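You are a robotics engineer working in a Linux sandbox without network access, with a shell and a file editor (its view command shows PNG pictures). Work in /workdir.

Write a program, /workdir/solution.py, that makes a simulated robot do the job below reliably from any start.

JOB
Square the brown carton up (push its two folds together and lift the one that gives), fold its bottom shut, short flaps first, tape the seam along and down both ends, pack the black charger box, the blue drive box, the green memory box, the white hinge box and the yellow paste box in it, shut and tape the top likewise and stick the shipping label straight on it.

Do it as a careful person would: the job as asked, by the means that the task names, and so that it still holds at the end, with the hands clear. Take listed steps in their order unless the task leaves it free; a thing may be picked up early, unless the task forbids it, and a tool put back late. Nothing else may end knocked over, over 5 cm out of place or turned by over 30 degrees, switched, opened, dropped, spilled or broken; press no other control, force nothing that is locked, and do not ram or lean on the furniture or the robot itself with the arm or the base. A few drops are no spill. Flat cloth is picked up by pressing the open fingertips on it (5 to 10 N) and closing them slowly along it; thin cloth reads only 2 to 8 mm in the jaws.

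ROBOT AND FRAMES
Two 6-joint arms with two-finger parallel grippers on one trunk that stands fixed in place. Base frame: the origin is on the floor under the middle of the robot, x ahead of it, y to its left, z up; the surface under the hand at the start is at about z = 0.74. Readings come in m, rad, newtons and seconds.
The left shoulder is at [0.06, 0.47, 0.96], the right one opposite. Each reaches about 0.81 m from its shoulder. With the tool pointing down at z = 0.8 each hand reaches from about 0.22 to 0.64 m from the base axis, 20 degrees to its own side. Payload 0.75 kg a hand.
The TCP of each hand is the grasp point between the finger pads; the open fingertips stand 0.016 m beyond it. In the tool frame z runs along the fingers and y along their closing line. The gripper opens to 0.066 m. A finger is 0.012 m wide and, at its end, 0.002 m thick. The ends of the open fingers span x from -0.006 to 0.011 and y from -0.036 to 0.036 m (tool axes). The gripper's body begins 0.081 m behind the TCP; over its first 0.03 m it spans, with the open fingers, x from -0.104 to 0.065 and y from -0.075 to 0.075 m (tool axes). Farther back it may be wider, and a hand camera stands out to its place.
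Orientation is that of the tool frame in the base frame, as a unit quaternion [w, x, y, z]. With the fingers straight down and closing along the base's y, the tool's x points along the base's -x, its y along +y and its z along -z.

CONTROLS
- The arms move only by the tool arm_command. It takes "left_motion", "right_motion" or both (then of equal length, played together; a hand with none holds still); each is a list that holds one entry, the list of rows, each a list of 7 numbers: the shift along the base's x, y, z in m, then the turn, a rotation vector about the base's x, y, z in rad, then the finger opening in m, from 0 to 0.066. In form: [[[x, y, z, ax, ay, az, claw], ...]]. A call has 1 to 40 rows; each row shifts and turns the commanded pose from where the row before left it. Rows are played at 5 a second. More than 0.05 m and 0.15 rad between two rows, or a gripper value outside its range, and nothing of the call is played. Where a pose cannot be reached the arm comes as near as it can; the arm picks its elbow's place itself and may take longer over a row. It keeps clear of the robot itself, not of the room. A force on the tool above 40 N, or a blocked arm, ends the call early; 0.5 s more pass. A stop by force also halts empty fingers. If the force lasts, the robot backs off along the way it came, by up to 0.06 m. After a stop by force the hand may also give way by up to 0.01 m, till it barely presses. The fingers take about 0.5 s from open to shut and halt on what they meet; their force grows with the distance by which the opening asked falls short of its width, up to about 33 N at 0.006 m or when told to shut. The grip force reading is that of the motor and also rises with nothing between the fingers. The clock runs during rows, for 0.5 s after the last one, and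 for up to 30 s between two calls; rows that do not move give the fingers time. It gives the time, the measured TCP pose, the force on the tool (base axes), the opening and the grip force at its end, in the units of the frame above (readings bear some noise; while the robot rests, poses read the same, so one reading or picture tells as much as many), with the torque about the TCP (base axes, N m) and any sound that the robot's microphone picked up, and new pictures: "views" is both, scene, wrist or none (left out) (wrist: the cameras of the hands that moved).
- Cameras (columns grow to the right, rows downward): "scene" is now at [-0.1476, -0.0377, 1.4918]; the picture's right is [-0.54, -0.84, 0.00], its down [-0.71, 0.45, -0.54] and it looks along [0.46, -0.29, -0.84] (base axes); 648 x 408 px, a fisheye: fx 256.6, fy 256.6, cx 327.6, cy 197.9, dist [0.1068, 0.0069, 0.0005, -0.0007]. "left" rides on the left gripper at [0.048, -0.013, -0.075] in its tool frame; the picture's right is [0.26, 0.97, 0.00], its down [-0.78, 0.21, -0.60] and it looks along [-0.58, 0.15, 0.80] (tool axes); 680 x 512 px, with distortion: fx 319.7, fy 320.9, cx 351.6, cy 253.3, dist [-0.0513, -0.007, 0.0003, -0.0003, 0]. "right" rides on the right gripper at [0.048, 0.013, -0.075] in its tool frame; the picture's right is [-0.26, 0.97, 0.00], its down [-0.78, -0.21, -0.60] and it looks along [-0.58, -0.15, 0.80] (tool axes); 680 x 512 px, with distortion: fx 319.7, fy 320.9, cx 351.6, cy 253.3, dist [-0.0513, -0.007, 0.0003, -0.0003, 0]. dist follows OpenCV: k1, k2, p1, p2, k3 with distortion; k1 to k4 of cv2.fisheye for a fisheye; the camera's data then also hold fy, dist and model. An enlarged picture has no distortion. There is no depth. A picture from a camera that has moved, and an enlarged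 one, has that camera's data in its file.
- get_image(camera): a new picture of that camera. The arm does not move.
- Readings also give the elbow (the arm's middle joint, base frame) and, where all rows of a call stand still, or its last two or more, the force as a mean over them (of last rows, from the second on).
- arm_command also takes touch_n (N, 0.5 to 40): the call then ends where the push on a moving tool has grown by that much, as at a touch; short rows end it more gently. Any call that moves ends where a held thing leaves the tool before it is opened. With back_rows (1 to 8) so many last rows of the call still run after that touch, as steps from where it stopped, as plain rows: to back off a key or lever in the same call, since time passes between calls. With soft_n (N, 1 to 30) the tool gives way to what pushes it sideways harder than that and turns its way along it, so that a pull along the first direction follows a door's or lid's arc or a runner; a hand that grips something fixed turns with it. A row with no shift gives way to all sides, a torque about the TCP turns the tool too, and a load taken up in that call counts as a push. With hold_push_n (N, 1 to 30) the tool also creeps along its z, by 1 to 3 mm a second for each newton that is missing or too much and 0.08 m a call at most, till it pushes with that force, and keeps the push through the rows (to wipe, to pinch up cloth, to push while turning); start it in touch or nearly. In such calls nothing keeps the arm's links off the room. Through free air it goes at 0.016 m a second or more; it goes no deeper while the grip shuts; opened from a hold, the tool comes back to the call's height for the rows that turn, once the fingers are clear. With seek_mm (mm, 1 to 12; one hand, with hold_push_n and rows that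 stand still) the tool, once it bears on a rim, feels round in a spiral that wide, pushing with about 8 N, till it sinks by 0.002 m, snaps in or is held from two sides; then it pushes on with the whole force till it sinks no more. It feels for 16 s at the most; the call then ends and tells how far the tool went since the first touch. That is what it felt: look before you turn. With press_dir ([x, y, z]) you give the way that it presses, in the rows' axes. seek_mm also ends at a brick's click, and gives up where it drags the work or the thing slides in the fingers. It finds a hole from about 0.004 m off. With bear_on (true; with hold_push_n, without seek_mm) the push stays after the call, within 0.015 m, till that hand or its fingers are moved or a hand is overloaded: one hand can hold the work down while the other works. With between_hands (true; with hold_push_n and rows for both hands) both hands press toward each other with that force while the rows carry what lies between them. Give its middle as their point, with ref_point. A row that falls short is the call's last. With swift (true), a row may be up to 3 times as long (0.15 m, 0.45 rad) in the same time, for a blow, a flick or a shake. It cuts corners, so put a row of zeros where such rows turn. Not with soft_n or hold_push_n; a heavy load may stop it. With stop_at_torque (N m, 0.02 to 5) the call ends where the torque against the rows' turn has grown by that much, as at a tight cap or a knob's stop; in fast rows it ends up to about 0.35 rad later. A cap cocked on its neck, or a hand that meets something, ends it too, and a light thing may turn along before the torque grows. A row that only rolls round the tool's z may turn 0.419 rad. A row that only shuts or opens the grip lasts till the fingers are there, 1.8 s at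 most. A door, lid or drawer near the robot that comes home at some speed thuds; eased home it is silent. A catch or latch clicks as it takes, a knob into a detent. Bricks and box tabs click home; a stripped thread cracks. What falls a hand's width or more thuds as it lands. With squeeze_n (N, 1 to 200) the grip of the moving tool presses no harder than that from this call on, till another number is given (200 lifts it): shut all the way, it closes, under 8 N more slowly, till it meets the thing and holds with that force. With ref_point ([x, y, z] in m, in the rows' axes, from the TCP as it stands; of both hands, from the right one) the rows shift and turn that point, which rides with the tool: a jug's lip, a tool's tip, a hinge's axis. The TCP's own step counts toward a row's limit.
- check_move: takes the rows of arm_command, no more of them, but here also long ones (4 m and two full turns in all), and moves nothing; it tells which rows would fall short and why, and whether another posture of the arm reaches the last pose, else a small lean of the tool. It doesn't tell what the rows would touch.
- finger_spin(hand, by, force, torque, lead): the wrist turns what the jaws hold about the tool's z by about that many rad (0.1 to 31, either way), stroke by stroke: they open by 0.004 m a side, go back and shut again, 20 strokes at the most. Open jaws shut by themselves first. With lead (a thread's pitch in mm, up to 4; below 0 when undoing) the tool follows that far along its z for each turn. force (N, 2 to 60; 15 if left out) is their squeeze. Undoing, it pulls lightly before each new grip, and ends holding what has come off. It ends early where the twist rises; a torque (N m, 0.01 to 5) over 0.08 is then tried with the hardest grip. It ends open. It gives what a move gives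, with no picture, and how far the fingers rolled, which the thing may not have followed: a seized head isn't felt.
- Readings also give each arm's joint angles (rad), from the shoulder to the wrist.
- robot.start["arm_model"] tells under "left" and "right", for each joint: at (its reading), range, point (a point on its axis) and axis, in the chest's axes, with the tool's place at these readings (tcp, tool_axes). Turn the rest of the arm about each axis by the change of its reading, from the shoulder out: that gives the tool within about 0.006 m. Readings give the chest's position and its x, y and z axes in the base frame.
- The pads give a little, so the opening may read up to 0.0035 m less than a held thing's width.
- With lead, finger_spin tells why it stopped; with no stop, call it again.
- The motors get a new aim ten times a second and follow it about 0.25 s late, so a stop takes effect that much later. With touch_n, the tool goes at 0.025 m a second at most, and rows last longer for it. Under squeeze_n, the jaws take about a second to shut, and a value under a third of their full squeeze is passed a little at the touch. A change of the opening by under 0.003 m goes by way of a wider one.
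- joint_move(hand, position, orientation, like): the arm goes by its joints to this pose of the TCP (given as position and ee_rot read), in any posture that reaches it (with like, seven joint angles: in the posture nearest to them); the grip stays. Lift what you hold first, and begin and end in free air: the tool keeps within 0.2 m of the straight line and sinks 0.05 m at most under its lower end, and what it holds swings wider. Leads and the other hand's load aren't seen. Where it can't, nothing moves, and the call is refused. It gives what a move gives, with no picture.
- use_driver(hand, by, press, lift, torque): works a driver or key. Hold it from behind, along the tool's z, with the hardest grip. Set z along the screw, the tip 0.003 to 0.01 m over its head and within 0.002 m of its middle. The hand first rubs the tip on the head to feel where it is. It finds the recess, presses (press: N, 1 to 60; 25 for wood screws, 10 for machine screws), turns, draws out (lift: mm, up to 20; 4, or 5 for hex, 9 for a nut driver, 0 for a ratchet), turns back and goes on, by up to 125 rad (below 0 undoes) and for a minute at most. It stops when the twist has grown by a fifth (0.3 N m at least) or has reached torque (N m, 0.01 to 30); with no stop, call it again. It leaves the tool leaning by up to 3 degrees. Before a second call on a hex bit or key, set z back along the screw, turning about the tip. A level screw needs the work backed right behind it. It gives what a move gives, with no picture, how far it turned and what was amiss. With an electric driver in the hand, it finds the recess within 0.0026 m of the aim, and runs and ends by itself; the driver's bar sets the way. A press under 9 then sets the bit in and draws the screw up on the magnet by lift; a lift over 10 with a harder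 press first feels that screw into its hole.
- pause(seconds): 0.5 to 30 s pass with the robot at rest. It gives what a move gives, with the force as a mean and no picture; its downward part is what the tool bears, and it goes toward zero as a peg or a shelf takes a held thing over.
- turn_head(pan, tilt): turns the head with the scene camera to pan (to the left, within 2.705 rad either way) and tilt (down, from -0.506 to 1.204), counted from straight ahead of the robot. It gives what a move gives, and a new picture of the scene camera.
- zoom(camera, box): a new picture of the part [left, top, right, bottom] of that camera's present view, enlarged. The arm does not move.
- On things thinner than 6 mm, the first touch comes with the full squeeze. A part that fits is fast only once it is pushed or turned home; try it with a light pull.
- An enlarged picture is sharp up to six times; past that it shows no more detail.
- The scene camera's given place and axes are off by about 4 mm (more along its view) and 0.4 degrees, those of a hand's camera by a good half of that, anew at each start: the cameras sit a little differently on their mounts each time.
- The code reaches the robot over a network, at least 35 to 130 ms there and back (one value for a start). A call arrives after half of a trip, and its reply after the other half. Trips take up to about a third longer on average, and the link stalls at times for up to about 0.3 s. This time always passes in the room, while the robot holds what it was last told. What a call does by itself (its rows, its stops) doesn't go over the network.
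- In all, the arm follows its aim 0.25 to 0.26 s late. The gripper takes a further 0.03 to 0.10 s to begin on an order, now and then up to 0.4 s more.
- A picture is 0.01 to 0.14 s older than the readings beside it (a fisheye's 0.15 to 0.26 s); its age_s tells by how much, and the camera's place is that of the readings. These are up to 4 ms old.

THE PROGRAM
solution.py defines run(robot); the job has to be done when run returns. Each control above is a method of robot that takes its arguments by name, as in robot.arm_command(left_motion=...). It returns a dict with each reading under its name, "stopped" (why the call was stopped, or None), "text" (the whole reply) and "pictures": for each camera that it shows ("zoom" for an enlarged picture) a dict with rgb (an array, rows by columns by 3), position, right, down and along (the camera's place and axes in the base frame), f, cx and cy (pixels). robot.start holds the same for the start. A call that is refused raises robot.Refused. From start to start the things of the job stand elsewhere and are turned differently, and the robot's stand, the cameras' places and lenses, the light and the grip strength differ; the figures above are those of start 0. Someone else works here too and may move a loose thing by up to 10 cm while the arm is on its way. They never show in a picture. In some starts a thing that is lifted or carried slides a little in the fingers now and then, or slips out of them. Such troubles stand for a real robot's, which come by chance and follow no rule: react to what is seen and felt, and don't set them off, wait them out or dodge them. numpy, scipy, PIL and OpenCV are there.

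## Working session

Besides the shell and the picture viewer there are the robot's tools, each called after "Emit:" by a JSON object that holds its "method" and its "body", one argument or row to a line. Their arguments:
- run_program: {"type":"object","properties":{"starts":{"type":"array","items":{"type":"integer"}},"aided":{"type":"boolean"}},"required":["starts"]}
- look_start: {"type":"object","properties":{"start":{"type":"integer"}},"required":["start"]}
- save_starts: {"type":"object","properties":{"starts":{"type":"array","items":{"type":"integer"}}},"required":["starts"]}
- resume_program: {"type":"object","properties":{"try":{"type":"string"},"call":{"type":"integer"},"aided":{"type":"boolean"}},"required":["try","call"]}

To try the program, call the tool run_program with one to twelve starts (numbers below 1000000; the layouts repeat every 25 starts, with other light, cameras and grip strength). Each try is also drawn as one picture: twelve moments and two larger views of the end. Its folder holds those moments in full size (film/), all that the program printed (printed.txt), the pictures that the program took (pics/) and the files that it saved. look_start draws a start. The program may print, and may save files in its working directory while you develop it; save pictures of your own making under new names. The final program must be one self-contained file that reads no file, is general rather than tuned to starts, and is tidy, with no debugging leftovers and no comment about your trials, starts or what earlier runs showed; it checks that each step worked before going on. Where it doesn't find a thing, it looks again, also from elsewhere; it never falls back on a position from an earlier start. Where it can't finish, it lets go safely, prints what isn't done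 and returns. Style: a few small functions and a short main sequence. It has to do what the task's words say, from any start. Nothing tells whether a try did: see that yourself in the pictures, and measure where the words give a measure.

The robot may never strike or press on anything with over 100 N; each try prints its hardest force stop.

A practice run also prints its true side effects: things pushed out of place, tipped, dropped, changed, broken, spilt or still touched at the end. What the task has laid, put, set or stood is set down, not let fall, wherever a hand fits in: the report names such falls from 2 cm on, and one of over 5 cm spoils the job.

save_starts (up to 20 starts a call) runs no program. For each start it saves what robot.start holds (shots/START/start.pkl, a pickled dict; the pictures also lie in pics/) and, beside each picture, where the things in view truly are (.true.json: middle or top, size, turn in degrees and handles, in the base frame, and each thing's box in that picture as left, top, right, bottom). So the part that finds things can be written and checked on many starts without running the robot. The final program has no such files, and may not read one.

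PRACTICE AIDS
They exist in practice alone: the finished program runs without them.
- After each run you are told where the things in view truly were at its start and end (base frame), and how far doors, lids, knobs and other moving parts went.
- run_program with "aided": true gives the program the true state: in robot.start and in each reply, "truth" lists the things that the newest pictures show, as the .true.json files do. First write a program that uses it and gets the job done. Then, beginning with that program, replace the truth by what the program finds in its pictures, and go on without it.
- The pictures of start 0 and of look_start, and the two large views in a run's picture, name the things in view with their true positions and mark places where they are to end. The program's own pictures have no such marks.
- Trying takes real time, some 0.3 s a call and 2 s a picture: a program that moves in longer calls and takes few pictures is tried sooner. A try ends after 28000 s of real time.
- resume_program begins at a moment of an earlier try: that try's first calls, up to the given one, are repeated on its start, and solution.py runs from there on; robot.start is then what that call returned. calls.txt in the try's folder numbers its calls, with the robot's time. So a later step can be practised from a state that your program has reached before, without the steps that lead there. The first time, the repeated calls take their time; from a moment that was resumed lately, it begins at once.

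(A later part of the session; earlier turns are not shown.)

```bash
cd /workdir; cat src/10_geometry.py src/20_robot.py
```

```text
import collections
import contextlib
import dataclasses
import functools
import itertools

import cv2
import numpy as np
from scipy import ndimage, optimize, sparse, spatial
from scipy.spatial.transform import Rotation

cv2.setNumThreads(1)

DEG = np.pi / 180
X, Y, Z = np.eye(3)
TABLE = 0.74
OPEN = 0.066
TIP = 0.016
HANDS = ("left", "right")


class Failed(Exception):
    """A step could not be done."""


class Slipped(Failed):
    """A held thing has left the fingers."""


# ---------------------------------------------------------------- geometry

def unit(v):
    v = np.asarray(v, float)
    return v / np.linalg.norm(v, axis=-1, keepdims=True)


def turn(vector):
    """Rotation matrices of rotation vectors."""
    vector = np.array(vector, float)
    return Rotation.from_rotvec(vector.reshape(-1, 3)).as_matrix().reshape(vector.shape + (3,))


def turn_vector(matrix):
    return Rotation.from_matrix(np.array(matrix).reshape(-1, 3, 3)).as_rotvec().reshape(matrix.shape[:-1])


def pose(position=(0, 0, 0), rotation=np.eye(3)):
    result = np.zeros(np.broadcast_shapes(np.shape(position)[:-1], rotation.shape[:-2]) + (4, 4))
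    result[..., :3, :3], result[..., :3, 3], result[..., 3, 3] = rotation, position, 1
    return result


def level(x, y, z, angle):
    """An upright frame, turned by an angle."""
    return pose([x, y, z], turn(angle * Z))


def inverse(frame):
    return pose(-frame[:3, :3].T @ frame[:3, 3], frame[:3, :3].T)


def place(frame, points):
    """Points given in a frame, or in each of many, in that frame's parent."""
    moved = np.asarray(points, float) @ frame[..., :3, :3].swapaxes(-1, -2)
    return moved + (frame[..., None, :3, 3] if np.ndim(points) > 1 else frame[..., :3, 3])


def shifted(frame, shift):
    return pose(frame[:3, 3] + shift, frame[:3, :3])


def turned(frame, vector, about):
    rotation = turn(vector)
    return pose(about + rotation @ (frame[:3, 3] - about), rotation @ frame[:3, :3])


def gap(a, b):
    """Shift and turn that lead from pose a to pose b."""
    return np.concatenate([b[..., :3, 3] - a[..., :3, 3], turn_vector(b[..., :3, :3] @ a[..., :3, :3].swapaxes(-1, -2))], -1)


def nudged(frame, step):
    return pose(frame[..., :3, 3] + step[..., :3], turn(step[..., 3:]) @ frame[..., :3, :3])


def aim(along, closing):
    """Tool axes with the fingers along one direction, closing as nearly as can be along another."""
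    z = unit(along)
    x = unit(np.cross(closing, z))
    return np.c_[x, np.cross(z, x), z]


def fingertips(point, axes, aside=0.0):
    """The tool pose with the fingers' end at a point, or that place on its end which lies so far along the closing line."""
    return pose(point - axes @ [0, aside, TIP], axes)


def heading(angle):
    return np.array([np.cos(angle), np.sin(angle), 0.0])


def bearing(v):
    return np.arctan2(v[..., 1], v[..., 0])


def wrap(angle, period=2 * np.pi):
    return (angle + period / 2) % period - period / 2


def lattice(low, high, counts):
    """Points that fill a box evenly."""
    return np.array(list(itertools.product(*map(np.linspace, low, high, counts))))


def block(centre, half):
    """Corners of a box."""
    return lattice(np.subtract(centre, half), np.add(centre, half), (2, 2, 2))


def ring(middle, radius, count=12, begin=0.0):
    """Points round a level circle."""
    angles = begin + np.arange(count) * 2 * np.pi / count
    return middle + radius * np.c_[np.cos(angles), np.sin(angles), 0 * angles]


class Solid:
    """A box with its frame at its middle, and what it looks like."""

    def __init__(self, frame, half, look=None):
        self.frame, self.half, self.look = frame, np.array(half, float), look

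    @property
    def middle(self):
        return self.frame[:3, 3]

    @property
    def corners(self):
        return place(self.frame, block(0, self.half))

    def distance(self, points):
        beyond = np.abs(place(inverse(self.frame), points)) - self.half
        return np.linalg.norm(np.maximum(beyond, 0), axis=-1) + np.minimum(beyond.max(-1), 0)

    def hides(self, eye, points):
        """Whether it stands between an eye and points."""
        begin, ends = place(inverse(self.frame), eye), place(inverse(self.frame), points)
        shares = np.array([(side * (self.half - 0.0008) - begin) / (ends - begin + 1e-9) for side in (-1, 1)])
        return np.maximum(shares.min(0).max(-1), 0) < np.minimum(shares.max(0).min(-1), 1)

    def edges(self, step):
        """Pairs of points a millimetre apart along its edges."""
        ends = [(a, b) for a, b in itertools.combinations(block(0, self.half), 2) if (a != b).sum() == 1]
        points = [[a + (b - a) * (k + 0.5) / count + shift * unit(b - a) for shift in (0, 0.001)] for a, b in ends
                  for count in [round(np.linalg.norm(b - a) / step)] for k in range(count)]
        return place(self.frame, points)


class Disc(Solid):
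    """A flat round face."""

    def __init__(self, middle, radius):
        super().__init__(pose(middle), [0.8 * radius, 0.8 * radius, 0.001])
        self.radius = radius

    def edges(self, step):
        return np.stack([ring(self.middle, self.radius, 32, shift / self.radius) for shift in (0, 0.001)], 1)


class View:
    """A picture with its lens and its camera's pose."""

    def __init__(self, picture):
        self.rgb = np.ascontiguousarray(picture["rgb"])
        self.model = picture.get("model")
        self.dist = np.array(picture["dist"], float) if self.model else np.zeros(5)
        self.focal = np.array([picture["f"], picture.get("fy", picture["f"])], float)
        self.centre = np.array([picture["cx"], picture["cy"]], float)
        axes = Rotation.from_matrix(np.c_[picture["right"], picture["down"], picture["along"]])
        self.told = pose(picture["position"], axes.as_matrix())
        self.pose, self.balance, self.blind = self.told, 0, []

    @property
    def eye(self):
        return self.pose[:3, 3]

    def pixels(self, points):
        local = place(inverse(self.pose), points)
        flat = local[..., :2] / np.maximum(local[..., 2:], 1e-3)
        r2, k = (flat ** 2).sum(-1, keepdims=True) + 1e-12, self.dist
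        if self.model == "fisheye":
            a = np.arctan(np.sqrt(r2))
            flat = flat * a * (1 + k[0] * a ** 2 + k[1] * a ** 4 + k[2] * a ** 6 + k[3] * a ** 8) / np.sqrt(r2)
        else:
            r2 = np.minimum(r2, 3.0)
            flat = flat * (1 + k[0] * r2 + k[1] * r2 ** 2)
        return flat * self.focal + self.centre

    def slopes(self, pixels):
        """Undistorted picture coordinates at unit depth."""
        flat = ((np.asarray(pixels, float) - self.centre) / self.focal).reshape(-1, 1, 2)
        undo = cv2.fisheye.undistortPoints if self.model == "fisheye" else cv2.undistortPoints
        return undo(flat, np.eye(3), self.dist).reshape(np.shape(pixels))

    def rays(self, pixels):
        flat = self.slopes(pixels)
        return unit(np.concatenate([flat, np.ones_like(flat[..., :1])], -1) @ self.pose[:3, :3].T)

    def at_height(self, pixels, height):
        rays = self.rays(pixels)
        return self.eye + rays * (height - self.eye[2]) / rays[..., 2:]

    def shows(self, points, margin=2):
        pixels = self.pixels(points)
        inside = (pixels > margin) & (pixels < np.array(self.rgb.shape[1::-1]) - 1 - margin)
        return inside.all(-1) & (place(inverse(self.pose), points)[..., 2] > 0.02)

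    def sample(self, points, image=None):
        """The picture's values at a two-dimensional array of points."""
        pixels = self.pixels(points).astype(np.float32)
        return cv2.remap(self.rgb if image is None else image, pixels, None, cv2.INTER_LINEAR)

    def tones(self):
        """Lightness, red over green and green over blue, as logarithms, against the table's; unknown where blind."""
        logs = np.log(cv2.GaussianBlur(self.rgb.astype(np.float32), (0, 0), 1) + 4)
        tones = logs @ np.float32([[1 / 3, 1, 0], [1 / 3, -1, 1], [1 / 3, 0, -1]]) - np.float32(self.balance)
        for points in self.blind:
            self.hide(points, tones)
        return tones

    def hide(self, points, tones=None):
        """Make the part of the picture that these points span unknown."""
        outline = cv2.convexHull(self.pixels(points).astype(np.int32))
        cv2.fillConvexPoly(self.tones if tones is None else tones, outline, (np.nan,) * 3)

    def tones_at(self, pixels):
        return cv2.remap(self.tones, pixels.astype(np.float32), None, cv2.INTER_LINEAR, borderValue=(np.nan,) * 3)


# ---------------------------------------------------------------- arms and cameras

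JOINTS = [0, 1, 3, 4, 5, 6]
UPPER_ARM, FOREARM, HAND = np.array([0.0595, 0, 0.3]), 0.3, 0.2
LINK_MASSES = (0.8, 0.6, 0.9)
# Spread of an arm's errors: joint offsets, sag of shoulder and elbow, its mount, two links' lengths, the camera's seat.
ARM_ERRORS = np.r_[np.array([1, 0.5, 0.5, 3, 3, 3, 0.08, 0.08, 0.25]) * DEG, 0.01, 0.003, 0.003, 0.25 * DEG, 0.25 * DEG,
                   0.0007, 0.0007, [0.0025] * 3, [0.25 * DEG] * 3]
AS_READ = 0 * ARM_ERRORS
HEAD_ERRORS = np.r_[0.003, 0.003, 0.005, [0.35 * DEG] * 3]
# How far a joint gives per N m, and how far friction holds it back, idle and per N m.
GIVE = np.array([14.5, 3.0, 2.7, 11.0, 8.0, 25.0]) / 1000
DRAG = np.array([[4.2, 2.0, 5.8, 1.8, 1.2, 4.5], [0.0, 1.5, 0.6, 0.0, 0.0, 0.0]]) / 1000
# Points on the gripper's rail, its two cameras, its motor and one finger, in the tool frame.
GRIPPER = np.vstack([lattice([-0.033, -0.077, -0.098], [0.028, 0.077, -0.078], (3, 7, 2)),
                     lattice([0.042, -0.024, -0.094], [0.063, 0.024, -0.074], (2, 3, 2)),
                     [[x, y, z] for y in (-0.027, 0, 0.027) for x, z in
                      ((-0.108, -0.097), (-0.117, -0.119), (-0.075, -0.139), (-0.07, -0.112), (-0.042, -0.132))],
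                     lattice([-0.028, -0.03, -0.19], [0.028, 0.03, -0.135], (2, 3, 3))])
FINGER = np.vstack([lattice([-w, 0, z], [w, t, z], (2, 2, 1)) for w, t, z in
                    ((0.006, 0.002, TIP), (0.011, 0.007, 0), (0.017, 0.013, -0.02), (0.022, 0.017, -0.034), (0.027, 0.021, -0.048),
                     (0.03, 0.024, -0.063))])

FINGER_SHADE = np.vstack([FINGER[:-4] + [0.004, -0.002, 0.001], FINGER[:-4] * 1.2, block([0, 0.013, -0.062], [0.032, 0.017, 0])])
GRAIN = 0.0015
TABLE_GRID = np.stack(np.meshgrid(np.arange(0.19, 0.95, GRAIN), np.arange(-0.85, 0.75, GRAIN), TABLE, indexing="ij"), -1)[:, :, 0]

Aim = collections.namedtuple("Aim", "pose opening push", defaults=(None, None, None))
Sweep = collections.namedtuple("Sweep", "score points")


class Plan(collections.namedtuple("Plan", "score arm choice run postures opening")):
    """A run of one arm; its score is 1 with ample room and below 0 if it cannot be done."""

    @property
    def points(self):
        return np.vstack(self.arm.outline(self.postures, self.opening))


class Arm:
    """One arm's kinematics, its calibration and what it was last told."""

    def __init__(self, name, start):
        model = start["arm_model"][name]
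        self.name = name
        self.side = 1 if name == "left" else -1
        self.limits = np.array(model["range"])[JOINTS].T
        self.shoulder = np.array(model["point"][1]) + start["chest position"]
        self.errors = AS_READ
        self.read(start)
        self.seat = inverse(self.reading) @ View(start["pictures"][name]).told
        self.carry()
        self.opening, self.push = OPEN, np.zeros(3)
        self.command, self.goal, self.plan, self.trend = self.reading, self.pose, self.joints, np.zeros(6)

    def read(self, reply):
        w, x, y, z = reply[self.name + "_ee_rot"]
        self.reading = pose(reply[self.name + "_position"], Rotation.from_quat([x, y, z, w]).as_matrix())
        self.joints = self.solve(self.reading, np.array(reply[self.name + "_joint angles"])[JOINTS])[0]
        self.width = reply[self.name + "_width"]
        self.force = np.array(reply[self.name + "_force"])

    def carry(self, points=np.zeros((0, 3)), up=0 * Z, weight=0.0, middle=0 * Z, contact=TIP * Z):
        """Note what the hand holds, in the tool frame: its outline, its upper side, its weight and where it bears on the work."""
        self.carried, self.up, self.load, self.contact = points, up, (weight, middle), contact

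    @property
    def holds(self):
        """Whether the fingers are held apart by a load."""
        return len(self.carried) > 0 and self.width > self.opening + 0.003

    def build(self, errors):
        """The shoulder's frame, the upper arm and the forearm's length."""
        return pose(self.shoulder + errors[9:12], turn([*errors[12:14], 0])), UPPER_ARM + errors[14] * Z, FOREARM + errors[15]

    def chain(self, joints, errors=AS_READ):
        """Tool pose, and each joint's point and axis, at these angles."""
        roll = -self.side * Z
        own_axes = np.array([roll, Y, Y, roll, Y, roll])
        turns = turn(own_axes * joints[..., None])
        mount, upper_arm, forearm = self.build(errors)
        rotation, point, points, axes = mount[:3, :3], mount[:3, 3] + 0 * joints[..., :3], [], []
        for k, link in enumerate((0 * Z, upper_arm, forearm * Z, 0 * Z, 0 * Z, HAND * Z)):
            rotation = rotation @ turns[..., k, :, :]
            points.append(point)
            axes.append(rotation @ own_axes[k])
            point = point + rotation @ link
        return pose(point, rotation), np.stack(points, -2), np.stack(axes, -2)

    def solve(self, target, near, errors=AS_READ):
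        """The joint angles for a tool pose that are nearest to the given ones, and how much reach is to spare."""
        mount, upper_arm, forearm = self.build(errors)
        target = inverse(mount) @ target
        wrist = place(target, -HAND * Z)
        reach, swing = np.linalg.norm(wrist, axis=-1), bearing(wrist)
        upper, offset = np.linalg.norm(upper_arm), np.arctan2(upper_arm[0], upper_arm[2])
        bend = np.arccos(np.clip((reach ** 2 - upper ** 2 - forearm ** 2) / (2 * upper * forearm), -1, 1))
        lean = np.arccos(wrist[..., 2] / reach) - np.arctan2(forearm * np.sin(bend), upper + forearm * np.cos(bend))
        rest = turn(-Y * (lean + bend)[..., None]) @ turn(-Z * swing[..., None]) @ target[..., :3, :3]
        joints = np.stack([-self.side * swing, lean - offset, bend + offset, -self.side * bearing(rest[..., 2]),
                           np.arccos(np.clip(rest[..., 2, 2], -1, 1)),
                           -self.side * np.arctan2(rest[..., 2, 1], -rest[..., 2, 0])], -1)
        one, other = wrap(joints - near), wrap(flipped(joints) - near)
        return near + np.where((one ** 2 - other ** 2).sum(-1, keepdims=True) < 0, one, other), upper + forearm - reach

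    def weight(self, joints):
        """The torque of the arm's own weight on each joint."""
        tool, points, axes = self.chain(joints)
        centres = [points[..., 1:3, :].mean(-2), points[..., 2:4, :].mean(-2), place(tool, -0.11 * Z)]
        return sum(-9.81 * mass * np.cross(axes, centre[..., None, :] - points)[..., 2] * (np.arange(6) <= last)
< truncated lines 350-413 >
... np.cross(place(tool, point) - points, force)).sum(1)
        lead = self.trend * (DRAG[0] + DRAG[1] * np.abs(torque)) - GIVE * torque
        step = gap(self.command, self.chain(joints + lead)[0])
        step /= max(1, np.linalg.norm(step[:3]) / 0.049, np.linalg.norm(step[3:]) / 0.148)
        self.command, self.plan = nudged(self.command, step), joints
        self.goal, self.opening, self.push = aim
        return np.r_[step, np.clip(aim.opening, 0, OPEN)].tolist()


def flipped(joints):
    """The other posture of the wrist that gives the same tool pose."""
    return joints * [1, 1, 1, 1, -1, 1] + [0, 0, 0, np.pi, 0, np.pi]


def as_aim(target):
    return target if isinstance(target, Aim) else Aim(target)


def densified(runs):
    """Runs of poses with so many put between that no step is long."""
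    steps = gap(runs[:, :-1], runs[:, 1:])
    lengths = np.maximum(np.linalg.norm(steps[..., :3], axis=-1) / 0.04, np.linalg.norm(steps[..., 3:], axis=-1) / 0.2)
    between = [nudged(runs[:, k], steps[:, k] * share) for k, length in enumerate(lengths.max(0))
               for share in np.linspace(0, 1, int(length) + 2)[1:]]
    return np.stack([runs[:, 0]] + between, 1)


def thinned(aims, begin):
    """Those of a path's aims that lie about a row apart."""
    kept = []
    for aim, following in zip(aims, aims[1:]):
        step = gap(kept[-1].pose if kept else begin, following.pose)
        if np.linalg.norm(step[:3]) > 0.048 or np.linalg.norm(step[3:]) > 0.144:
            kept.append(aim)
    return kept + aims[-1:]


def displaced(plan, change):
    """The plan with its run moved along with the thing that it works on."""
    return plan._replace(run=[aim._replace(pose=change @ aim.pose) for aim in plan.run])


def sound(plans, enough=0.12):
    return all(plan.score > enough for plan in plans)


def best_option(options, plans_for, patience=150):
    """The option whose worst plan is best, after that plan's score. The longer the search, the less is enough."""
    best, effort = (0, None), 0
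    for option in options:
        worst = np.inf
        for plan in plans_for(option):
            worst, effort = min(worst, plan.score), effort + isinstance(plan, Plan)
            if worst <= best[0]:
                break
        best = max(best, (worst, option), key=lambda entry: entry[0])
        if best[0] > 0.3 * (1 - effort / patience):
            break
    return best


class Rig:
    """The robot, moved and read in true coordinates, and the solids that it knows of."""

    def __init__(self, robot):
        self.robot = robot
        self.left, self.right = (Arm(name, robot.start) for name in HANDS)
        self.arms = (self.left, self.right)
        self.head_errors = np.zeros(6)
        self.balance = collections.defaultdict(float)
        self.heard = ""
        self.world = {"table": Solid(pose([0.6, 0, TABLE - 0.05]), [0.5, 1.5, 0.05]),
                      "trunk": Solid(pose([-0.1, 0, 0.6]), [0.275, 0.65, 0.24]),
                      "mast": Solid(pose([-0.25, 0, 1.2]), [0.12, 0.12, 0.5])}

    def other(self, arm):
        return self.right if arm is self.left else self.left

    def call(self, control, **arguments):
        try:
            reply = getattr(self.robot, control)(**arguments)
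        except self.robot.Refused as refusal:
            raise Failed(f"the robot refused a call ({refusal})") from None
        self.heard += "".join(line for line in reply["text"].splitlines() if line.startswith("heard"))
        if "left_position" in reply:
            for arm in self.arms:
                arm.read(reply)
        return reply

    def move(self, paths, speed=0.2, spin=0.6, rest=1, gently=False, **options):
        """Play {arm: [pose or Aim, ...]} together; gently, each stage ends at a creep."""
        tracks = {arm: [Aim(arm.goal, arm.opening, arm.push)] for arm in paths}
        for stage in zip(*paths.values()):
            begins = [track[-1] for track in tracks.values()]
            ends = [Aim(*(old if new is None else new for old, new in zip(begin, as_aim(end)))) for begin, end in zip(begins, stage)]
            gaps = [gap(begin.pose, end.pose) for begin, end in zip(begins, ends)]
            seconds = max(max(np.linalg.norm(g[:3]) / speed, np.linalg.norm(g[3:]) / spin,
                              np.linalg.norm(end.push - begin.push) / 15) for g, begin, end in zip(gaps, begins, ends))
            count = max(1, int(np.ceil(5 * seconds - 0.05)))
            shares = np.arange(1, count + 1) / count
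            if gently:
                creep = 1 - np.array([0.01, 0.006, 0.0035, 0.0015, 0]) / max(0.012, *(np.linalg.norm(g[:3]) for g in gaps))
                shares = np.r_[shares[shares < creep[0]], creep]
            for track, begin, end, g in zip(tracks.values(), begins, ends, gaps):
                track += [Aim(nudged(begin.pose, g * s), *(a + (b - a) * s for a, b in zip(begin[1:], end[1:]))) for s in shares]
        tracks = {arm: track[1:] + track[-1:] * rest for arm, track in tracks.items()}
        total = len(next(iter(tracks.values())))
        for part in np.array_split(np.arange(total), -(-total // 40)):
            motions = {arm.name + "_motion": [[arm.row(track[k]) for k in part]] for arm, track in tracks.items()}
            self.check(self.call("arm_command", **motions, **options), paths)

    def check(self, reply, arms):
        """Go on only if a move ran to its end."""
        reason = reply["stopped"] or "out of reach" * ("out of reach" in reply["text"])
        if reason:
            for arm in arms:
                self.sync(arm)
            raise (Slipped if "left the tool" in reason else Failed)(f"a move was cut short ({reason})")

    def hop(self, arm, joints):
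        """Send the arm to a posture by its joints; the robot's commanded pose is then the one kept here."""
        arm.command, arm.plan, arm.trend = arm.chain(joints)[0], joints, np.zeros(6)
        arm.row(Aim(arm.true_pose(joints), arm.opening, np.zeros(3)))
        x, y, z, w = Rotation.from_matrix(arm.command[:3, :3]).as_quat()
        return self.call("joint_move", hand=arm.name, position=arm.command[:3, 3].tolist(), orientation=[w, x, y, z],
                         like=np.insert(joints, 2, 0).tolist())

    def sync(self, arm):
        """Tell the arm to stay where it is."""
        self.hop(arm, arm.joints)

    def grip(self, arm, opening, squeeze=200):
        self.move({arm: [Aim(opening=opening)]}, rest=3 if squeeze > 40 else 7, squeeze_n=squeeze)

    @contextlib.contextmanager
    def supposing(self, changes):
        """Plan for a while as if these solids were in the world; None takes one out."""
        kept = self.world
        self.world = {name: solid for name, solid in {**kept, **changes}.items() if solid}
        try:
            yield
        finally:
            self.world = kept

    def room(self, points, ignore=()):
        """How far each point is from the nearest solid."""
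        return np.min([solid.distance(points) for name, solid in self.world.items() if name not in ignore], axis=0)

    def sweep(self, points):
        """How much room the carton has where it takes up these points."""
        points = np.reshape(points, (-1, 3))
        return Sweep(self.room(points, ("table", "carton")).min() / 0.03, points)

    def clearance(self, arm, postures, opening, touch=(), beside=None):
        """How far the arm keeps from the other arm and from all solids, but for those that its fingers may touch."""
        other = self.other(arm)
        links, body, ends = arm.outline(postures, opening)
        theirs = other.outline(*((beside.postures, beside.opening) if beside else (other.plan, other.opening)))
        gaps = [self.room(links).min() - 0.04, self.room(body).min(), self.room(ends, touch).min()]
        for points, radius in ((theirs[0], 0.045), (np.vstack(theirs[1:]), 0.008)):
            tree = spatial.cKDTree(points)
            gaps += [tree.query(mine, distance_upper_bound=0.14)[0].min() - radius - own
                     for mine, own in ((links, 0.04), (np.vstack([body, ends]), 0))]
        return min(gaps)

    def plan(self, arm, make, opening, touch=(), beside=None, onward=False, **choices):
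        """Of the runs that make gives for all choices, each listed best first, the one with the most to spare."""
        ranks = list(itertools.product(*(range(len(values)) for values in choices.values())))
        picks = [{name: values[k] for (name, values), k in zip(choices.items(), rank)} for rank in ranks]
        runs = [[as_aim(target) for target in make(**pick)] for pick in picks]
        poses = np.array([[arm.goal] * onward + [aim.pose for aim in run if aim.pose is not None] for run in runs])
        postures, margins = arm.follow(densified(poses), onward)
        cost = 0.05 * np.array([sum(rank) for rank in ranks]) + 0.04 * np.abs(postures[:, :, 0] - arm.plan).max(-1)
        merit = lambda spare, cost: np.where(spare < 0, spare - cost / 100, np.minimum(spare, 1) / (1 + cost))
        hopes, best = merit(margins / 0.25, cost), Plan(-np.inf, *[None] * 5)
        for wrist, k in zip(*np.unravel_index(np.argsort(-hopes, axis=None), hopes.shape)):
            if hopes[wrist, k] <= best.score or hopes[wrist, k] < 0 and best.arm:
                break
            spare = min(margins[wrist, k] / 0.25, self.clearance(arm, postures[wrist, k], opening, touch, beside) / 0.025)
            if merit(spare, cost[wrist, k]) > best.score:
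                best = Plan(float(merit(spare, cost[wrist, k])), arm, picks[k], runs[k], postures[wrist, k], opening)
        note("plan", make.__qualname__, arm.name, best.score, best.choice)
        return best

    def find_way(self, arm, goal, opening):
        """Postures that lead to the goal clear of everything, by way of one or two others if need be, and overturn no load."""
        chance, best = np.random.default_rng(0), (-np.inf, None)
        clear = lambda postures: self.clearance(arm, np.array(postures), max(opening, arm.opening))
        upright = lambda postures: (arm.true_pose(np.array(postures))[:, 2, :3] @ arm.up).min()
        wanted, lowest = min(0.025, clear([arm.plan, goal]) - 0.003), min(0.65, upright([arm.plan, goal])) - 0.15
        for trial in range(400):
            shares = np.sort(chance.random(0 if trial == 0 else 1 + trial % 2))
            spread = min(1, 0.15 + trial / 100) * np.array([0.5, 0.4, 0.4, 0.6, 0.5, 0.5])
            stops = [np.clip(arm.plan + (goal - arm.plan) * share + spread * (chance.normal(size=6) - [0, 1, 0, 0, 0, 0]),
                             arm.limits[0] + 0.1, arm.limits[1] - 0.1) for share in shares]
            if stops and (upright(stops) < lowest or clear(stops) < 0.03):
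                continue
            way = np.vstack([np.linspace(a, b, 2 + int(np.abs(b - a).max() / 0.08))[1:]
                             for a, b in zip([arm.plan] + stops, stops + [goal])])
            best = max(best, (clear(way) - 0.05 * max(0, lowest - upright(way)), way), key=lambda entry: entry[0])
            if best[0] >= wanted:
                break
        note("way", arm.name, trial, best[0], wanted)
        if best[0] < wanted - 0.015:
            raise Failed(f"the {arm.name} arm finds no clear way")
        return best[1]

    def travel(self, arm, goal, opening):
        """Bring the arm through free air to a posture; rows of poses cannot take it through a straight wrist."""
        way = self.find_way(arm, goal, opening)
        straight = np.abs(way[:, 4]) < 0.2
        straight[1:] |= straight[:-1]
        straight[0] = False
        for part in np.split(np.arange(len(way)), np.flatnonzero(np.diff(straight)) + 1):
            if straight[part[0]]:
                for joints in way[part[::-6][::-1]]:
                    self.check(self.hop(arm, joints), [arm])
            else:
                aims = [Aim(target, opening) for target in arm.true_pose(way[part])]
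                self.move({arm: thinned(aims, arm.goal)}, speed=0.24, spin=0.72, rest=2)

    def enter(self, *plans):
        """Bring the arms to where their plans begin."""
        for plan in plans:
            if plan.score < 0:
                raise Failed(f"the {plan.arm.name} arm cannot get at its work")
        for plan in plans:
            opening = plan.arm.opening if len(plan.arm.carried) else plan.opening
            if np.abs(plan.postures[0] - plan.arm.plan).max() > 0.002 or opening != plan.arm.opening:
                self.travel(plan.arm, plan.postures[0], opening)

    def play(self, plans, part, **options):
        """Play a slice of the plans' runs together."""
        self.move({plan.arm: plan.run[part] for plan in plans}, **options)

    def look(self, arm):
        """A picture of a hand's camera, at its true pose."""
        view = View(self.call("get_image", camera=arm.name)["pictures"][arm.name])
        view.arm, view.joints, view.seat = arm, arm.joints, inverse(arm.reading) @ view.told
        view.pose, view.balance = arm.camera_pose(view, arm.errors), self.balance[arm.name]
        view.blind = arm.shades()[:3] + [points for points in self.other(arm).shades() if view.shows(points, -300).all()]
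        return view

    def turn_head(self, pan, tilt):
        self.overview = View(self.call("turn_head", pan=pan, tilt=tilt)["pictures"]["scene"])
        return self.overview

    def survey(self, points):
        """An enlarged picture of the head's camera that holds these points, at its true pose."""
        pixels = self.overview.pixels(points).reshape(-1, 2)
        middle, half = (pixels.max(0) + pixels.min(0)) / 2, np.ptp(pixels, axis=0).max() / 2
        size = np.array(self.overview.rgb.shape[1::-1])
        box = np.r_[np.maximum(middle - half, 0), np.minimum(middle + half, size)]
        view = View(self.call("zoom", camera="scene", box=[int(v) for v in box])["pictures"]["zoom"])
        view.arm = None
        view.pose, view.balance = view.told @ pose(self.head_errors[:3], turn(self.head_errors[3:])), self.balance["head"]
        view.blind = [block([0.14, 0, 0.82], [0.034, 0.61, 0.016])] + self.left.shades() + self.right.shades()
        return view

    def panorama(self):
        """The whole table as the head would see it if it looked straight down."""
        tiles = [self.survey(block([x, y, TABLE], [0.19, 0.21, 0])) for x in (0.76, 0.4) for y in (-0.65, 0.55, -0.25, 0.15)]
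        eye, focal = tiles[0].eye, (tiles[0].eye[2] - TABLE) / GRAIN
        view = View(dict(rgb=np.zeros(TABLE_GRID.shape, np.uint8), f=focal, position=eye, right=Y, down=X, along=-Z,
                         **dict(zip(("cy", "cx"), (eye - TABLE_GRID[0, 0]) / GRAIN))))
        for tile in tiles:
            shown = tile.shows(TABLE_GRID)
            view.rgb[shown] = tile.sample(TABLE_GRID)[shown]
        view.arm, view.balance, view.blind = None, tile.balance, tile.blind
        return view
```

```bash
cd /workdir; sed -n 108,182p src/20_robot.py
```

```text
    def weight(self, joints):
        """The torque of the arm's own weight on each joint."""
        tool, points, axes = self.chain(joints)
        centres = [points[..., 1:3, :].mean(-2), points[..., 2:4, :].mean(-2), place(tool, -0.11 * Z)]
        return sum(-9.81 * mass * np.cross(axes, centre[..., None, :] - points)[..., 2] * (np.arange(6) <= last)
                   for mass, centre, last in zip(LINK_MASSES, centres, (1, 2, 5)))

    def twist(self, joints, errors):
        """How far each joint truly stands from its reading."""
        sag = (self.weight(joints) - [0, 6, 3, 0, 0, 0]) * [0, errors[6], errors[7], 0, 0, 0]
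        return errors[:6] + sag + joints * [0, errors[8], 0, 0, 0, 0]

    def true_pose(self, joints, errors=None):
        errors = self.errors if errors is None else errors
        return self.chain(joints + self.twist(joints, errors), errors)[0]

    @property
    def pose(self):
        return self.true_pose(self.joints)

    def faces(self, point):
        """Whether the hand's camera is near a point and turned to it."""
        local = place(inverse(self.pose @ self.seat), point)
        return np.linalg.norm(local) < min(0.45, local[2] / np.cos(42 * DEG))

    def camera_pose(self, view, errors):
        return self.true_pose(view.joints, errors) @ view.seat @ pose(errors[16:19], turn(errors[19:]))

    def posture(self, target, near):
        """The joint readings with which the tool truly is at the target, and how much reach is to spare."""
        actual, spare = self.solve(target, near + self.errors[:6], self.errors)
        return actual - self.twist(actual - self.errors[:6], self.errors), spare

    def follow(self, runs, onward):
        """The postures along runs of poses, for each way to begin them, and each one's least margin in rad."""
        first = wrap(self.posture(runs[:, 0], self.plan)[0])
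        postures, margin = [first[None] if onward else np.array([first, wrap(flipped(first))])], np.inf
        for targets in runs.swapaxes(0, 1):
            joints, spare = self.posture(targets, postures[-1])
            inside = np.minimum(joints - self.limits[0], self.limits[1] - joints).min(-1)
            steady = 0.8 - np.abs(joints - postures[-1]).max(-1)
            bent = joints[..., 4] * np.sign(postures[0][..., 4]) - 0.1
            margin = np.minimum(margin, np.min([inside, 15 * spare - 0.05 + 0 * inside, steady, bent], axis=0))
            postures.append(joints)
        return np.stack(postures[1:], -2), margin

    def outline(self, joints, opening):
        """Points along the links, on the gripper's body, and on the fingers and their load."""
        tool, points, _ = self.chain(joints + self.errors[:6], self.errors)
        links = np.concatenate([np.linspace(points[..., 1, :], points[..., 2, :], 6, axis=-2)[..., 2:, :],
                                np.linspace(points[..., 2, :], points[..., 3, :], 9, axis=-2)[..., 1:, :]], -2)
        finger = FINGER + opening / 2 * Y
        ends = place(tool, np.vstack([finger, finger * [1, -1, 1], self.carried]))
        return links.reshape(-1, 3), place(tool, GRIPPER).reshape(-1, 3), ends.reshape(-1, 3)

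    def shades(self):
        """Sets of points that span what the fingers, their load, the gripper's body and the links hide."""
        links, body, _ = self.outline(self.joints, self.width)
        fingers = [place(self.pose, (FINGER_SHADE + self.width / 2 * Y) * [1, side, 1]) for side in (1, -1)]
        return fingers + [place(self.pose, np.vstack([self.carried, TIP * Z])), body] + [block(link, 0.035) for link in links]

    def row(self, aim):
        """The next row toward an aim, allowing for calibration, sag, friction and the wanted push."""
        joints, _ = self.posture(aim.pose, self.plan)
        self.trend = np.clip(self.trend + (joints - self.plan) / 0.002, -1, 1)
        tool, points, axes = self.chain(joints)
        torque = self.weight(joints)
        for force, point in ((-self.load[0] * Z, self.load[1]), (-aim.push, self.contact)):
            torque += (axes * np.cross(place(tool, point) - points, force)).sum(1)
        lead = self.trend * (DRAG[0] + DRAG[1] * np.abs(torque)) - GIVE * torque
        step = gap(self.command, self.chain(joints + lead)[0])
        step /= max(1, np.linalg.norm(step[:3]) / 0.049, np.linalg.norm(step[3:]) / 0.148)
        self.command, self.plan = nudged(self.command, step), joints
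        self.goal, self.opening, self.push = aim
        return np.r_[step, np.clip(aim.opening, 0, OPEN)].tolist()
```

```bash
cd /workdir; cat src/60_carton.py
```

```text
# ---------------------------------------------------------------- squaring, tumbling and folding the carton

def slanted(tilt, toward, closing):
    """Tool axes that point down, and by so many degrees toward a level direction."""
    return aim(np.sin(tilt * DEG) * toward - np.cos(tilt * DEG) * Z, closing)


def at_left_fold(flat, tilt, swing, roll, along, out=0.0, up=0.0):
    axes = turn(swing * DEG * Z) @ slanted(tilt, -Y, roll * Y)
    return flat @ fingertips([along, LENGTH / 2 + out, up], axes, roll * 0.002)


def at_right_fold(flat, tilt, swing, roll, along, angle=2, out=0.0, up=0.0):
    """The pose with one finger on the right fold, the wall under it raised to an angle."""
    wall, normal = turn(-angle * DEG * X) @ -Y, turn(-angle * DEG * X) @ Z
    inset = np.interp(angle, [30, 90], [0, 1]) * (CARD * normal + np.interp(angle, [90, 135], [0.004, 0.009]) * wall)
    point = [along, -LENGTH / 2, 0.0027 + up] + (BREADTH + out) * wall - inset
    return flat @ fingertips(point, turn(swing * DEG * Z) @ slanted(tilt, Y, roll * Y), -roll * 0.015)


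def spots_near(frame, spread, counts):
    """Level frames within a spread of shifts along x and y and of turns, the nearest first."""
    steps = lattice(np.negative(spread), spread, counts)
    return [shifted(frame, [x, y, 0]) @ level(0, 0, 0, angle) for x, y, angle in
            steps[np.argsort(np.linalg.norm(steps * [1, 1, 0.2], axis=1), kind="stable")]]


def reach(arm, points):
    return np.linalg.norm((points - arm.shoulder)[..., :2], axis=-1)


def plan_drag(rig, arm, frames, points, opening):
    """Two fingertips bear on one of some points of a thing and take it through frames; the hand leans as far as its reach needs."""
    def run(extra, swing, point):
        way, turns = place(frames, point), bearing(frames[:, :3, 0])
        towards = [heading(bearing(way.mean(0) - arm.shoulder) + swing * DEG + angle - turns.mean()) for angle in turns]
        poses = [fingertips(at + 0.003 * toward, slanted(np.interp(reach(arm, at), [0.55, 0.66, 0.77], [0, 28, 58]) + extra,
                                                         toward, np.cross(Z, toward))) for at, toward in zip(way, towards)]
        push = 3.2 * unit(way[-1] - way[0]) - 8 * Z
        return ([shifted(poses[0], 0.05 * Z), poses[0]] + [Aim(target, None, push) for target in poses]
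                + [Aim(poses[-1], None, 0 * Z), shifted(poses[-1], 0.05 * Z)])

    search = functools.partial(rig.plan, arm, run, opening, touch=("table", "carton") * (rig.world["carton"].lean == FLAT), point=points)
    plan = search(extra=(5, -2, 15, 28), swing=(0, 18, -18, 36, -36, 60, -60, 90, -90))
    if -0.3 < plan.score < 0.12:
        return search(extra=plan.choice["extra"] + np.array([0, -3, 3, -6]), swing=plan.choice["swing"] + np.array([0, 6, -6, 12, -12]))
    return plan


def between(begin, end, count):
    return nudged(begin, np.linspace(np.zeros(6), gap(begin, end), count))


def plan_flat_slide(rig, flat):
    """Both hands bear on the flat carton and take it along to a new frame."""
    carton = rig.world["carton"]
    frames = between(carton.frame, flat, 5)
    yield rig.sweep(place(frames[3:] @ inverse(carton.frame) @ carton.body, carton.skin))
    for arm, across in zip(rig.arms, (0.06, -0.23)):
        yield plan_drag(rig, arm, frames, [[along, across, 0.011] for along in (0, -0.02)], 0.03)


def plan_squaring(rig, flat, slide, alongs):
    """Both hands bear on the folds, so far along each; the standing tube is slid to the right to have room to lean."""
    slid = flat @ pose(-slide * Y)

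    def left_run(**grasp):
        return [at_left_fold(flat, **grasp, out=out, up=up) for out, up in ((0.02, 0.09), (0.01, 0.012), (0, 0.002), (-slide, 0.002))]

    def right_run(**grasp):
        return ([at_right_fold(flat, **grasp, out=0.007, up=up) for up in (0.09, 0)]
                + [at_right_fold(frame, **grasp, angle=angle) for frame, angle in ((flat, 2), (flat, 45), (flat, 80), (slid, 80), (slid, 135))])

    yield rig.sweep([place(tube.body, tube.skin) for tube in (Carton(slid), Carton(slid, lean=-47))])
    common = dict(touch=("table", "carton"), roll=(1, -1), swing=(0, 12, -12, 24, -24))
    yield rig.plan(rig.left, left_run, 0.0, tilt=(36, 42, 30), along=alongs[:1], **common)
    yield rig.plan(rig.right, right_run, 0.03, tilt=(22, 17), along=alongs[1:], **common)


def choose_squaring(rig, dragging):
    """Where the flat carton is to lie, how far the tube slides, and where along the folds the hands bear."""
    flat, slides = rig.world["carton"].frame, (0, 0.04, 0.08)
    alongs = [(0, 0), (0, -0.018), (-0.018, 0), (0, 0.018), (-0.018, -0.035), (-0.035, -0.018), (-0.035, 0), (0, 0.035), (0, -0.035)]
    hands = [[0, 0.18, 0.08], [0, 0.23, 0.04], [0, -0.31, 0.03], [0, -0.39, 0.08]]
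    roomier = [spot for spot in spots_near(flat, (0.06, 0.08, 48 * DEG), (5, 7, 9))[1:] * dragging
               if abs(bearing(spot[:3, 0])) < 25 * DEG and rig.room(place(spot, hands), ("table", "carton", *BOXES)).min() > 0.02]
    options = itertools.chain(itertools.product([flat], slides, alongs), itertools.product(roomier, slides, alongs[:2]))

    def plans_for(option):
        yield from plan_squaring(rig, *option)
        yield from plan_tumble(rig, Carton(option[0] @ pose(-option[1] * Y)))
        if option[0] is not flat:
            yield from plan_flat_slide(rig, option[0])

    return make_room(rig, list(options), plans_for)


def feel_surface(rig, poses):
    """Touch what lies under each hand at these poses; tell how much higher than reckoned it is."""
    rig.move({arm: [shifted(low, 0.009 * Z)] for arm, low in poses.items()}, speed=0.12, rest=0, gently=True)
    free = poses
    for depth in (0.001, 0.004, 0.007):
        if free:
            rig.move({arm: [shifted(low, -depth * Z)] for arm, low in free.items()}, speed=0.011, rest=2)
        free = {arm: low for arm, low in free.items() if arm.pose[2, 3] < arm.goal[2, 3] + 0.0025}
    return [arm.pose[2, 3] - low[2, 3] for arm, low in poses.items()]


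def drag(rig, plans):
    """Play runs in which the fingertips come down on a thing and take it along."""
    lifts = feel_surface(rig, {plan.arm: plan.run[1].pose for plan in plans})
    rig.play([displaced(plan, pose((lift - 0.001) * Z)) for plan, lift in zip(plans, lifts)], np.s_[2:], speed=0.07, spin=0.3)


def raise_fold(rig, flat, slide, left, right):
    """Push the two folds together, lift the right one till the walls stand, and slide the tube to the right."""
    lifts = feel_surface(rig, {rig.left: at_left_fold(flat, **left, out=0.01),
                               rig.right: at_right_fold(flat, **right, out=0.007, up=-0.009)})

    def stage(angle, slid=0.0, bearing_down=12, shove=0):
        frame, wall = flat @ pose(-slid * Y), turn(-angle * DEG * X) @ -Y
        push = -np.interp(angle, [15, 40], [16, bearing_down]) * wall + 4 * min(angle / 52, 1) * np.cross(wall, X)
        push[0] = push[1] * (left["along"] - right["along"]) / (LENGTH - BREADTH * wall[1])
        counter = -push * [1, 1, 0] * np.interp(angle, [50, 80], [1, 0.3]) - shove * Y - np.interp(angle, [30, 60], [5, 0]) * Z
        return (Aim(at_left_fold(shifted(frame, lifts[0] * Z), **left, up=np.interp(angle, [30, 60], [0, 0.002])), None, flat[:3, :3] @ counter),
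                Aim(at_right_fold(shifted(frame, lifts[1] * Z), **right, angle=angle), None, flat[:3, :3] @ push))

    rig.move({arm: [shifted(arm.goal, (aim.pose - arm.goal)[2, 3] * Z), aim.pose, aim] for arm, aim in zip(rig.arms, stage(2))},
             speed=0.03, rest=2)
    play = lambda stages: rig.move(dict(zip(rig.arms, zip(*stages))), speed=0.06, rest=2)
    play(map(stage, range(5, 36, 5)))
    note("opening", gap(rig.right.goal, rig.right.pose)[:3] @ flat[:3, :3] * 1000)
    if gap(rig.right.pose, rig.right.goal)[:3] @ flat[:3, 1] > 0.013:
        play(map(stage, range(32, 1, -5)))
        raise Failed("the carton comes up flat")
    sliding = [stage(80, 0, 3, 3), stage(80, 0.005, 3, 6), stage(80, slide, 3, 6), stage(80, slide, 3, 4), stage(80, slide)]
    play([*map(stage, range(40, 81, 5)), *sliding * (slide > 0)])
    rig.move({rig.left: [Aim(at_left_fold(flat, **left, out=out - slide, up=up), None, 0 * Z)
                         for out, up in ((0.005, 0.004), (0.03, 0.12), (0.16, 0.22))]})


def set_creases(rig, flat, grasp, seconds):
    """Fold the tube well past square and hold it there, so that it springs back to square."""
    def stage(angle, force, out=0.0):
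        push = force * (np.interp(angle, [90, 125], [0.35, 0]) * Y - Z)
        return Aim(at_right_fold(flat, **grasp, angle=angle, out=out), None, flat[:3, :3] @ push)

    rig.move({rig.right: [stage(angle, 11) for angle in range(85, 136, 5)]}, speed=0.1)
    rig.call("pause", seconds=seconds)
    rig.move({rig.right: [stage(angle, 4) for angle in range(130, 89, -5)] + [stage(84, 0), stage(78, 0, 0.035)]}, speed=0.12)


def square_up(rig, carton):
    locate(rig, "carton")
    flat, slide, alongs = choose_squaring(rig, True)
    if flat is not carton.frame:
        drag(rig, approach(rig, "carton", list(plan_flat_slide(rig, flat))[1:], close=False))
        carton.frame = flat
        locate(rig, "carton")
        flat, slide, alongs = choose_squaring(rig, False)
    plans = approach(rig, "carton", list(plan_squaring(rig, flat, slide, alongs))[1:], close=False)
    try:
        raise_fold(rig, carton.frame, slide, *(plan.choice for plan in plans))
        carton.frame, carton.lean = carton.frame @ pose(-slide * Y), 0
        set_creases(rig, carton.frame, plans[1].choice, 16)
    except Failed:
        back_off(rig)
    park(rig, *rig.arms)
    find_lean(rig, carton)
    if carton.lean:
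        raise Failed("the carton does not stand square")


def plan_clasp(rig, carton, spot, quarters):
    """Both hands' runs that clasp the carton by its end walls and bring it to a spot, with a quarter turn or none.

    The left hand's open fingers turn it; the right hand's shut fingers are its pivot."""
    begin, end = carton.middle, Carton(spot, carton.tumbles + quarters).middle
    above = [shifted(frame, quarters * (TABLE + 0.215 - frame[2, 3]) * Z) for frame in (begin, end)]
    # On the table it goes sideways first, away from the tape gun.
    ease = 1 if quarters else np.array([2, 0.6, 1, 1, 1, 2])
    # Each stage: where the carton's middle is, how far it has turned, the squeeze, and how far off the fingers are.
    stages = ([(shifted(begin, 0.04 * Z), 0, 0, 0.045), (begin, 0, 0, 0.02), (begin, 0, 1, 0), (begin, 0, 7, 0)]
              + [(nudged(above[0], gap(*above) * share ** ease), share, 7, 0) for share in np.linspace(0, 1, 7)]
              + [(shifted(end, quarters * 0.02 * Z), 1, 7, 0), (end, 1, 7, 0), (end, 1, 0, 0), (end, 1, 0, 0.025),
                 (shifted(end, 0.04 * Z), 1, 0, 0.04)])
    grasp = (0.02 * Z, 0 * Z, 0.02 * Z, -0.015 * X)[carton.tumbles]
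    spins = [turn((share if quarters else 1) * np.pi / 2 * Y) for _, share, _, _ in stages]

    def clasp(side, axes):
        return [Aim(frame @ fingertips(spin @ grasp + side * (BODY[1] + off) * Y, axes(spin, share)), None, -side * force * frame[:3, 1])
                for (frame, share, force, off), spin in zip(stages, spins)]

    def pivot(lean, round_):
        return clasp(-1, lambda spin, share: turn(round_ * DEG * Y) @ slanted(90 - lean, Y, -X))

    def turner(first, last):
        return clasp(1, lambda spin, share: spin @ aim(heading((first + (last - first) * share - 90) * DEG), Z))

    skin = place(inverse(carton.middle) @ carton.body, carton.skin)
    yield rig.sweep([place(frame @ pose(0 * Z, spin if quarters else np.eye(3)), skin) for (frame, *_), spin in zip(stages[5:-3], spins[5:])])
    plan = None
    for arm, run, opening, choices in ((rig.right, pivot, 0.0, dict(lean=(35, 43, 25), round_=(-45, -20, -70, 0))),
                                       (rig.left, turner, 0.06, dict(first=(25, 12, 38, 0, -15), last=(30, 42, 18, 5)))):
        with rig.supposing({"carton": None}):
            plan = rig.plan(arm, run, opening, beside=plan, **choices)
        yield plan


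def plan_tumble(rig, carton):
    return itertools.islice(plan_clasp(rig, carton, carton.frame, 1), 1, None)


def move_carton(rig, carton, tumbles, spots, plans_there):
    """Take the carton, with a quarter turn if it lacks one, to the first of some spots at which the next work can be done."""
    quarters = tumbles - carton.tumbles
    arrived = lambda spot: Carton(spot, tumbles) if quarters else carton.but(frame=spot)
    park(rig, *rig.arms)
    locate(rig, "carton")

    def plans_for(spot):
        yield from plan_clasp(rig, carton, spot, quarters)
        yield from plans_there(rig, arrived(spot))

    spot = make_room(rig, [spot for spot in spots if inside_zone(rig, place(spot, block(0, BODY))).min() > -0.02], plans_for)
    plans, expected = approach(rig, "carton", list(plan_clasp(rig, carton, spot, quarters))[1:], close=False), arrived(spot)
    try:
        for part, speed in ((np.s_[1:2], 0.15), (np.s_[2:4], 0.04), (np.s_[4:-4], 0.06 + 0.08 * quarters),
                            (np.s_[-4:-2], 0.04), (np.s_[-2:], 0.1)):
            rig.play(plans, part, speed=speed)
        rig.world["carton"] = expected
    except Failed:
        back_off(rig)
    park(rig, *rig.arms)
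    if not find_carton(rig, expected, carton):
        raise Failed("the carton did not come along")
    carton.frame, rig.world["carton"] = expected.frame, expected if quarters else carton


def work_spots():
    """Where the right arm can take the tape gun along the seam: the carton lies about on a circle round its shoulder."""
    return spots_near(level(0.4, -0.22, TABLE, 33 * DEG), (0.08, 0.12, 12 * DEG), (9, 9, 3))


def make_ready(rig, carton, plans_there, spots=None):
    """Look at the carton, and slide it to a better spot if the next work cannot be done where it is."""
    locate(rig, "carton")
    if not sound(plans_there(rig, carton), 0.01):
        move_carton(rig, carton, carton.tumbles, spots or work_spots(), plans_there)


def on_flap(hinge, outward, angle, reach, off=0.0):
    """A point on the outer face of a flap that is folded by an angle, and that face's normal."""
    along = Z * np.cos(angle * DEG) - outward * np.sin(angle * DEG)
    normal = outward * np.cos(angle * DEG) + Z * np.sin(angle * DEG)
    return hinge + reach * along + (CARD + off) * normal, normal


def plan_pair(rig, carton, run, opening, **choices):
    """Plans for both hands on the carton's flaps, the right one first."""
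    plan = parked(rig.left)
    for arm in rig.arms[::-1]:
        with rig.supposing({"carton": carton}):
            plan = rig.plan(arm, lambda **choice: run(arm, **choice), opening, touch=("carton",), beside=plan, **choices)
        yield plan


def plan_short_flaps(rig, carton):
    """The open jaws straddle the end walls, and fold the short flaps so far in that they spring back to level."""
    lid = carton.lid

    def run(arm, tilt, lean, roll):
        outward = arm.side * Y
        axes = slanted(tilt, -outward, roll * outward) @ turn(lean * DEG * Y)

        def at(fold, force, off=0.0):
            point, normal = on_flap(outward * LENGTH / 2 - CARD * Z, outward, fold, 0.05, off + 0.002 * (fold < 60))
            return Aim(lid @ fingertips(point, axes, -roll * OPEN / 2), None, -force * lid[:3, :3] @ normal)

        return ([shifted(at(0, 0, 0.04).pose, 0.03 * Z), at(0, 0, 0.012)]
                + [at(fold, np.interp(fold, [0, 30, 150], [0, 2, 6.5])) for fold in np.linspace(0, 149, 11)]
                + [at(fold, force) for fold, force in ((125, 3), (105, 1), (85, 0))] + [at(85, 0).pose @ pose(-0.15 * Z)])

    return plan_pair(rig, carton.but(flaps=-0.09), run, OPEN, tilt=(24, 28), lean=(0, 12, -12), roll=(1, -1))


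def fold_short_flaps(rig, carton):
    make_ready(rig, carton, plan_short_flaps)
    plans = approach(rig, "carton", list(plan_short_flaps(rig, carton)), close=False)
    rig.play(plans, np.s_[1:2])
    rig.play(plans, np.s_[2:-4], speed=0.05)
    rig.call("pause", seconds=20)
    snap(rig, "short", block(carton.lid[:3, 3], [0.14, 0.16, 0.1]))
    rig.play(plans, np.s_[-4:], speed=0.08)
    park(rig, *rig.arms)
    carton.short_flaps_in = True
    locate(rig, "carton")
    if min(find_folds(rig, carton, (1, 3))) < 60:
        raise Failed("a short flap still stands")


def plan_long_flaps(rig, carton):
    """Both long flaps are folded down at once, the left hand on the far one."""
    lid = carton.lid

    def run(arm, tilt, swing):
        outward = arm.side * X
        toward = heading(swing * DEG - (np.pi / 2 + 0.35 if arm is rig.left else 0))
        axes = slanted(tilt, toward, np.cross(Z, toward))

        def at(fold, force, off=0.0):
            point, normal = on_flap(outward * BREADTH / 2 + 0.075 * Y, outward, fold, 0.068, off + 0.003)
            return Aim(lid @ fingertips(point, axes), None, -force * lid[:3, :3] @ normal)

        return ([shifted(at(0, 0, 0.025).pose, 0.04 * Z), at(0, 0, 0.012)]
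                + [at(fold, fold / 13) for fold in range(0, 91, 15)] + [at(70, 2), at(50, 0), at(45, 0, 0.01).pose @ pose(-0.07 * Z)])

    return plan_pair(rig, carton.but(flaps=0.0), run, 0.0, tilt=(42, 35, 52, 62), swing=(0, 20, 40))


def fold_long_flaps(rig, carton):
    """They spring back half way."""
    make_ready(rig, carton, plan_long_flaps)
    plans = approach(rig, "carton", list(plan_long_flaps(rig, carton)), close=False)
    rig.play(plans, np.s_[1:2])
    rig.play(plans, np.s_[2:-3], speed=0.05)
    rig.call("pause", seconds=8)
    snap(rig, "long", block(carton.lid[:3, 3], [0.14, 0.16, 0.1]))
    rig.play(plans, np.s_[-3:], speed=0.08)
    carton.flaps = AJAR
    park(rig, *rig.arms)
    locate(rig, "carton")
    if min(find_folds(rig, carton, (0, 2))) < 35:
        carton.flaps = FLAP
        raise Failed("a long flap still stands")
```

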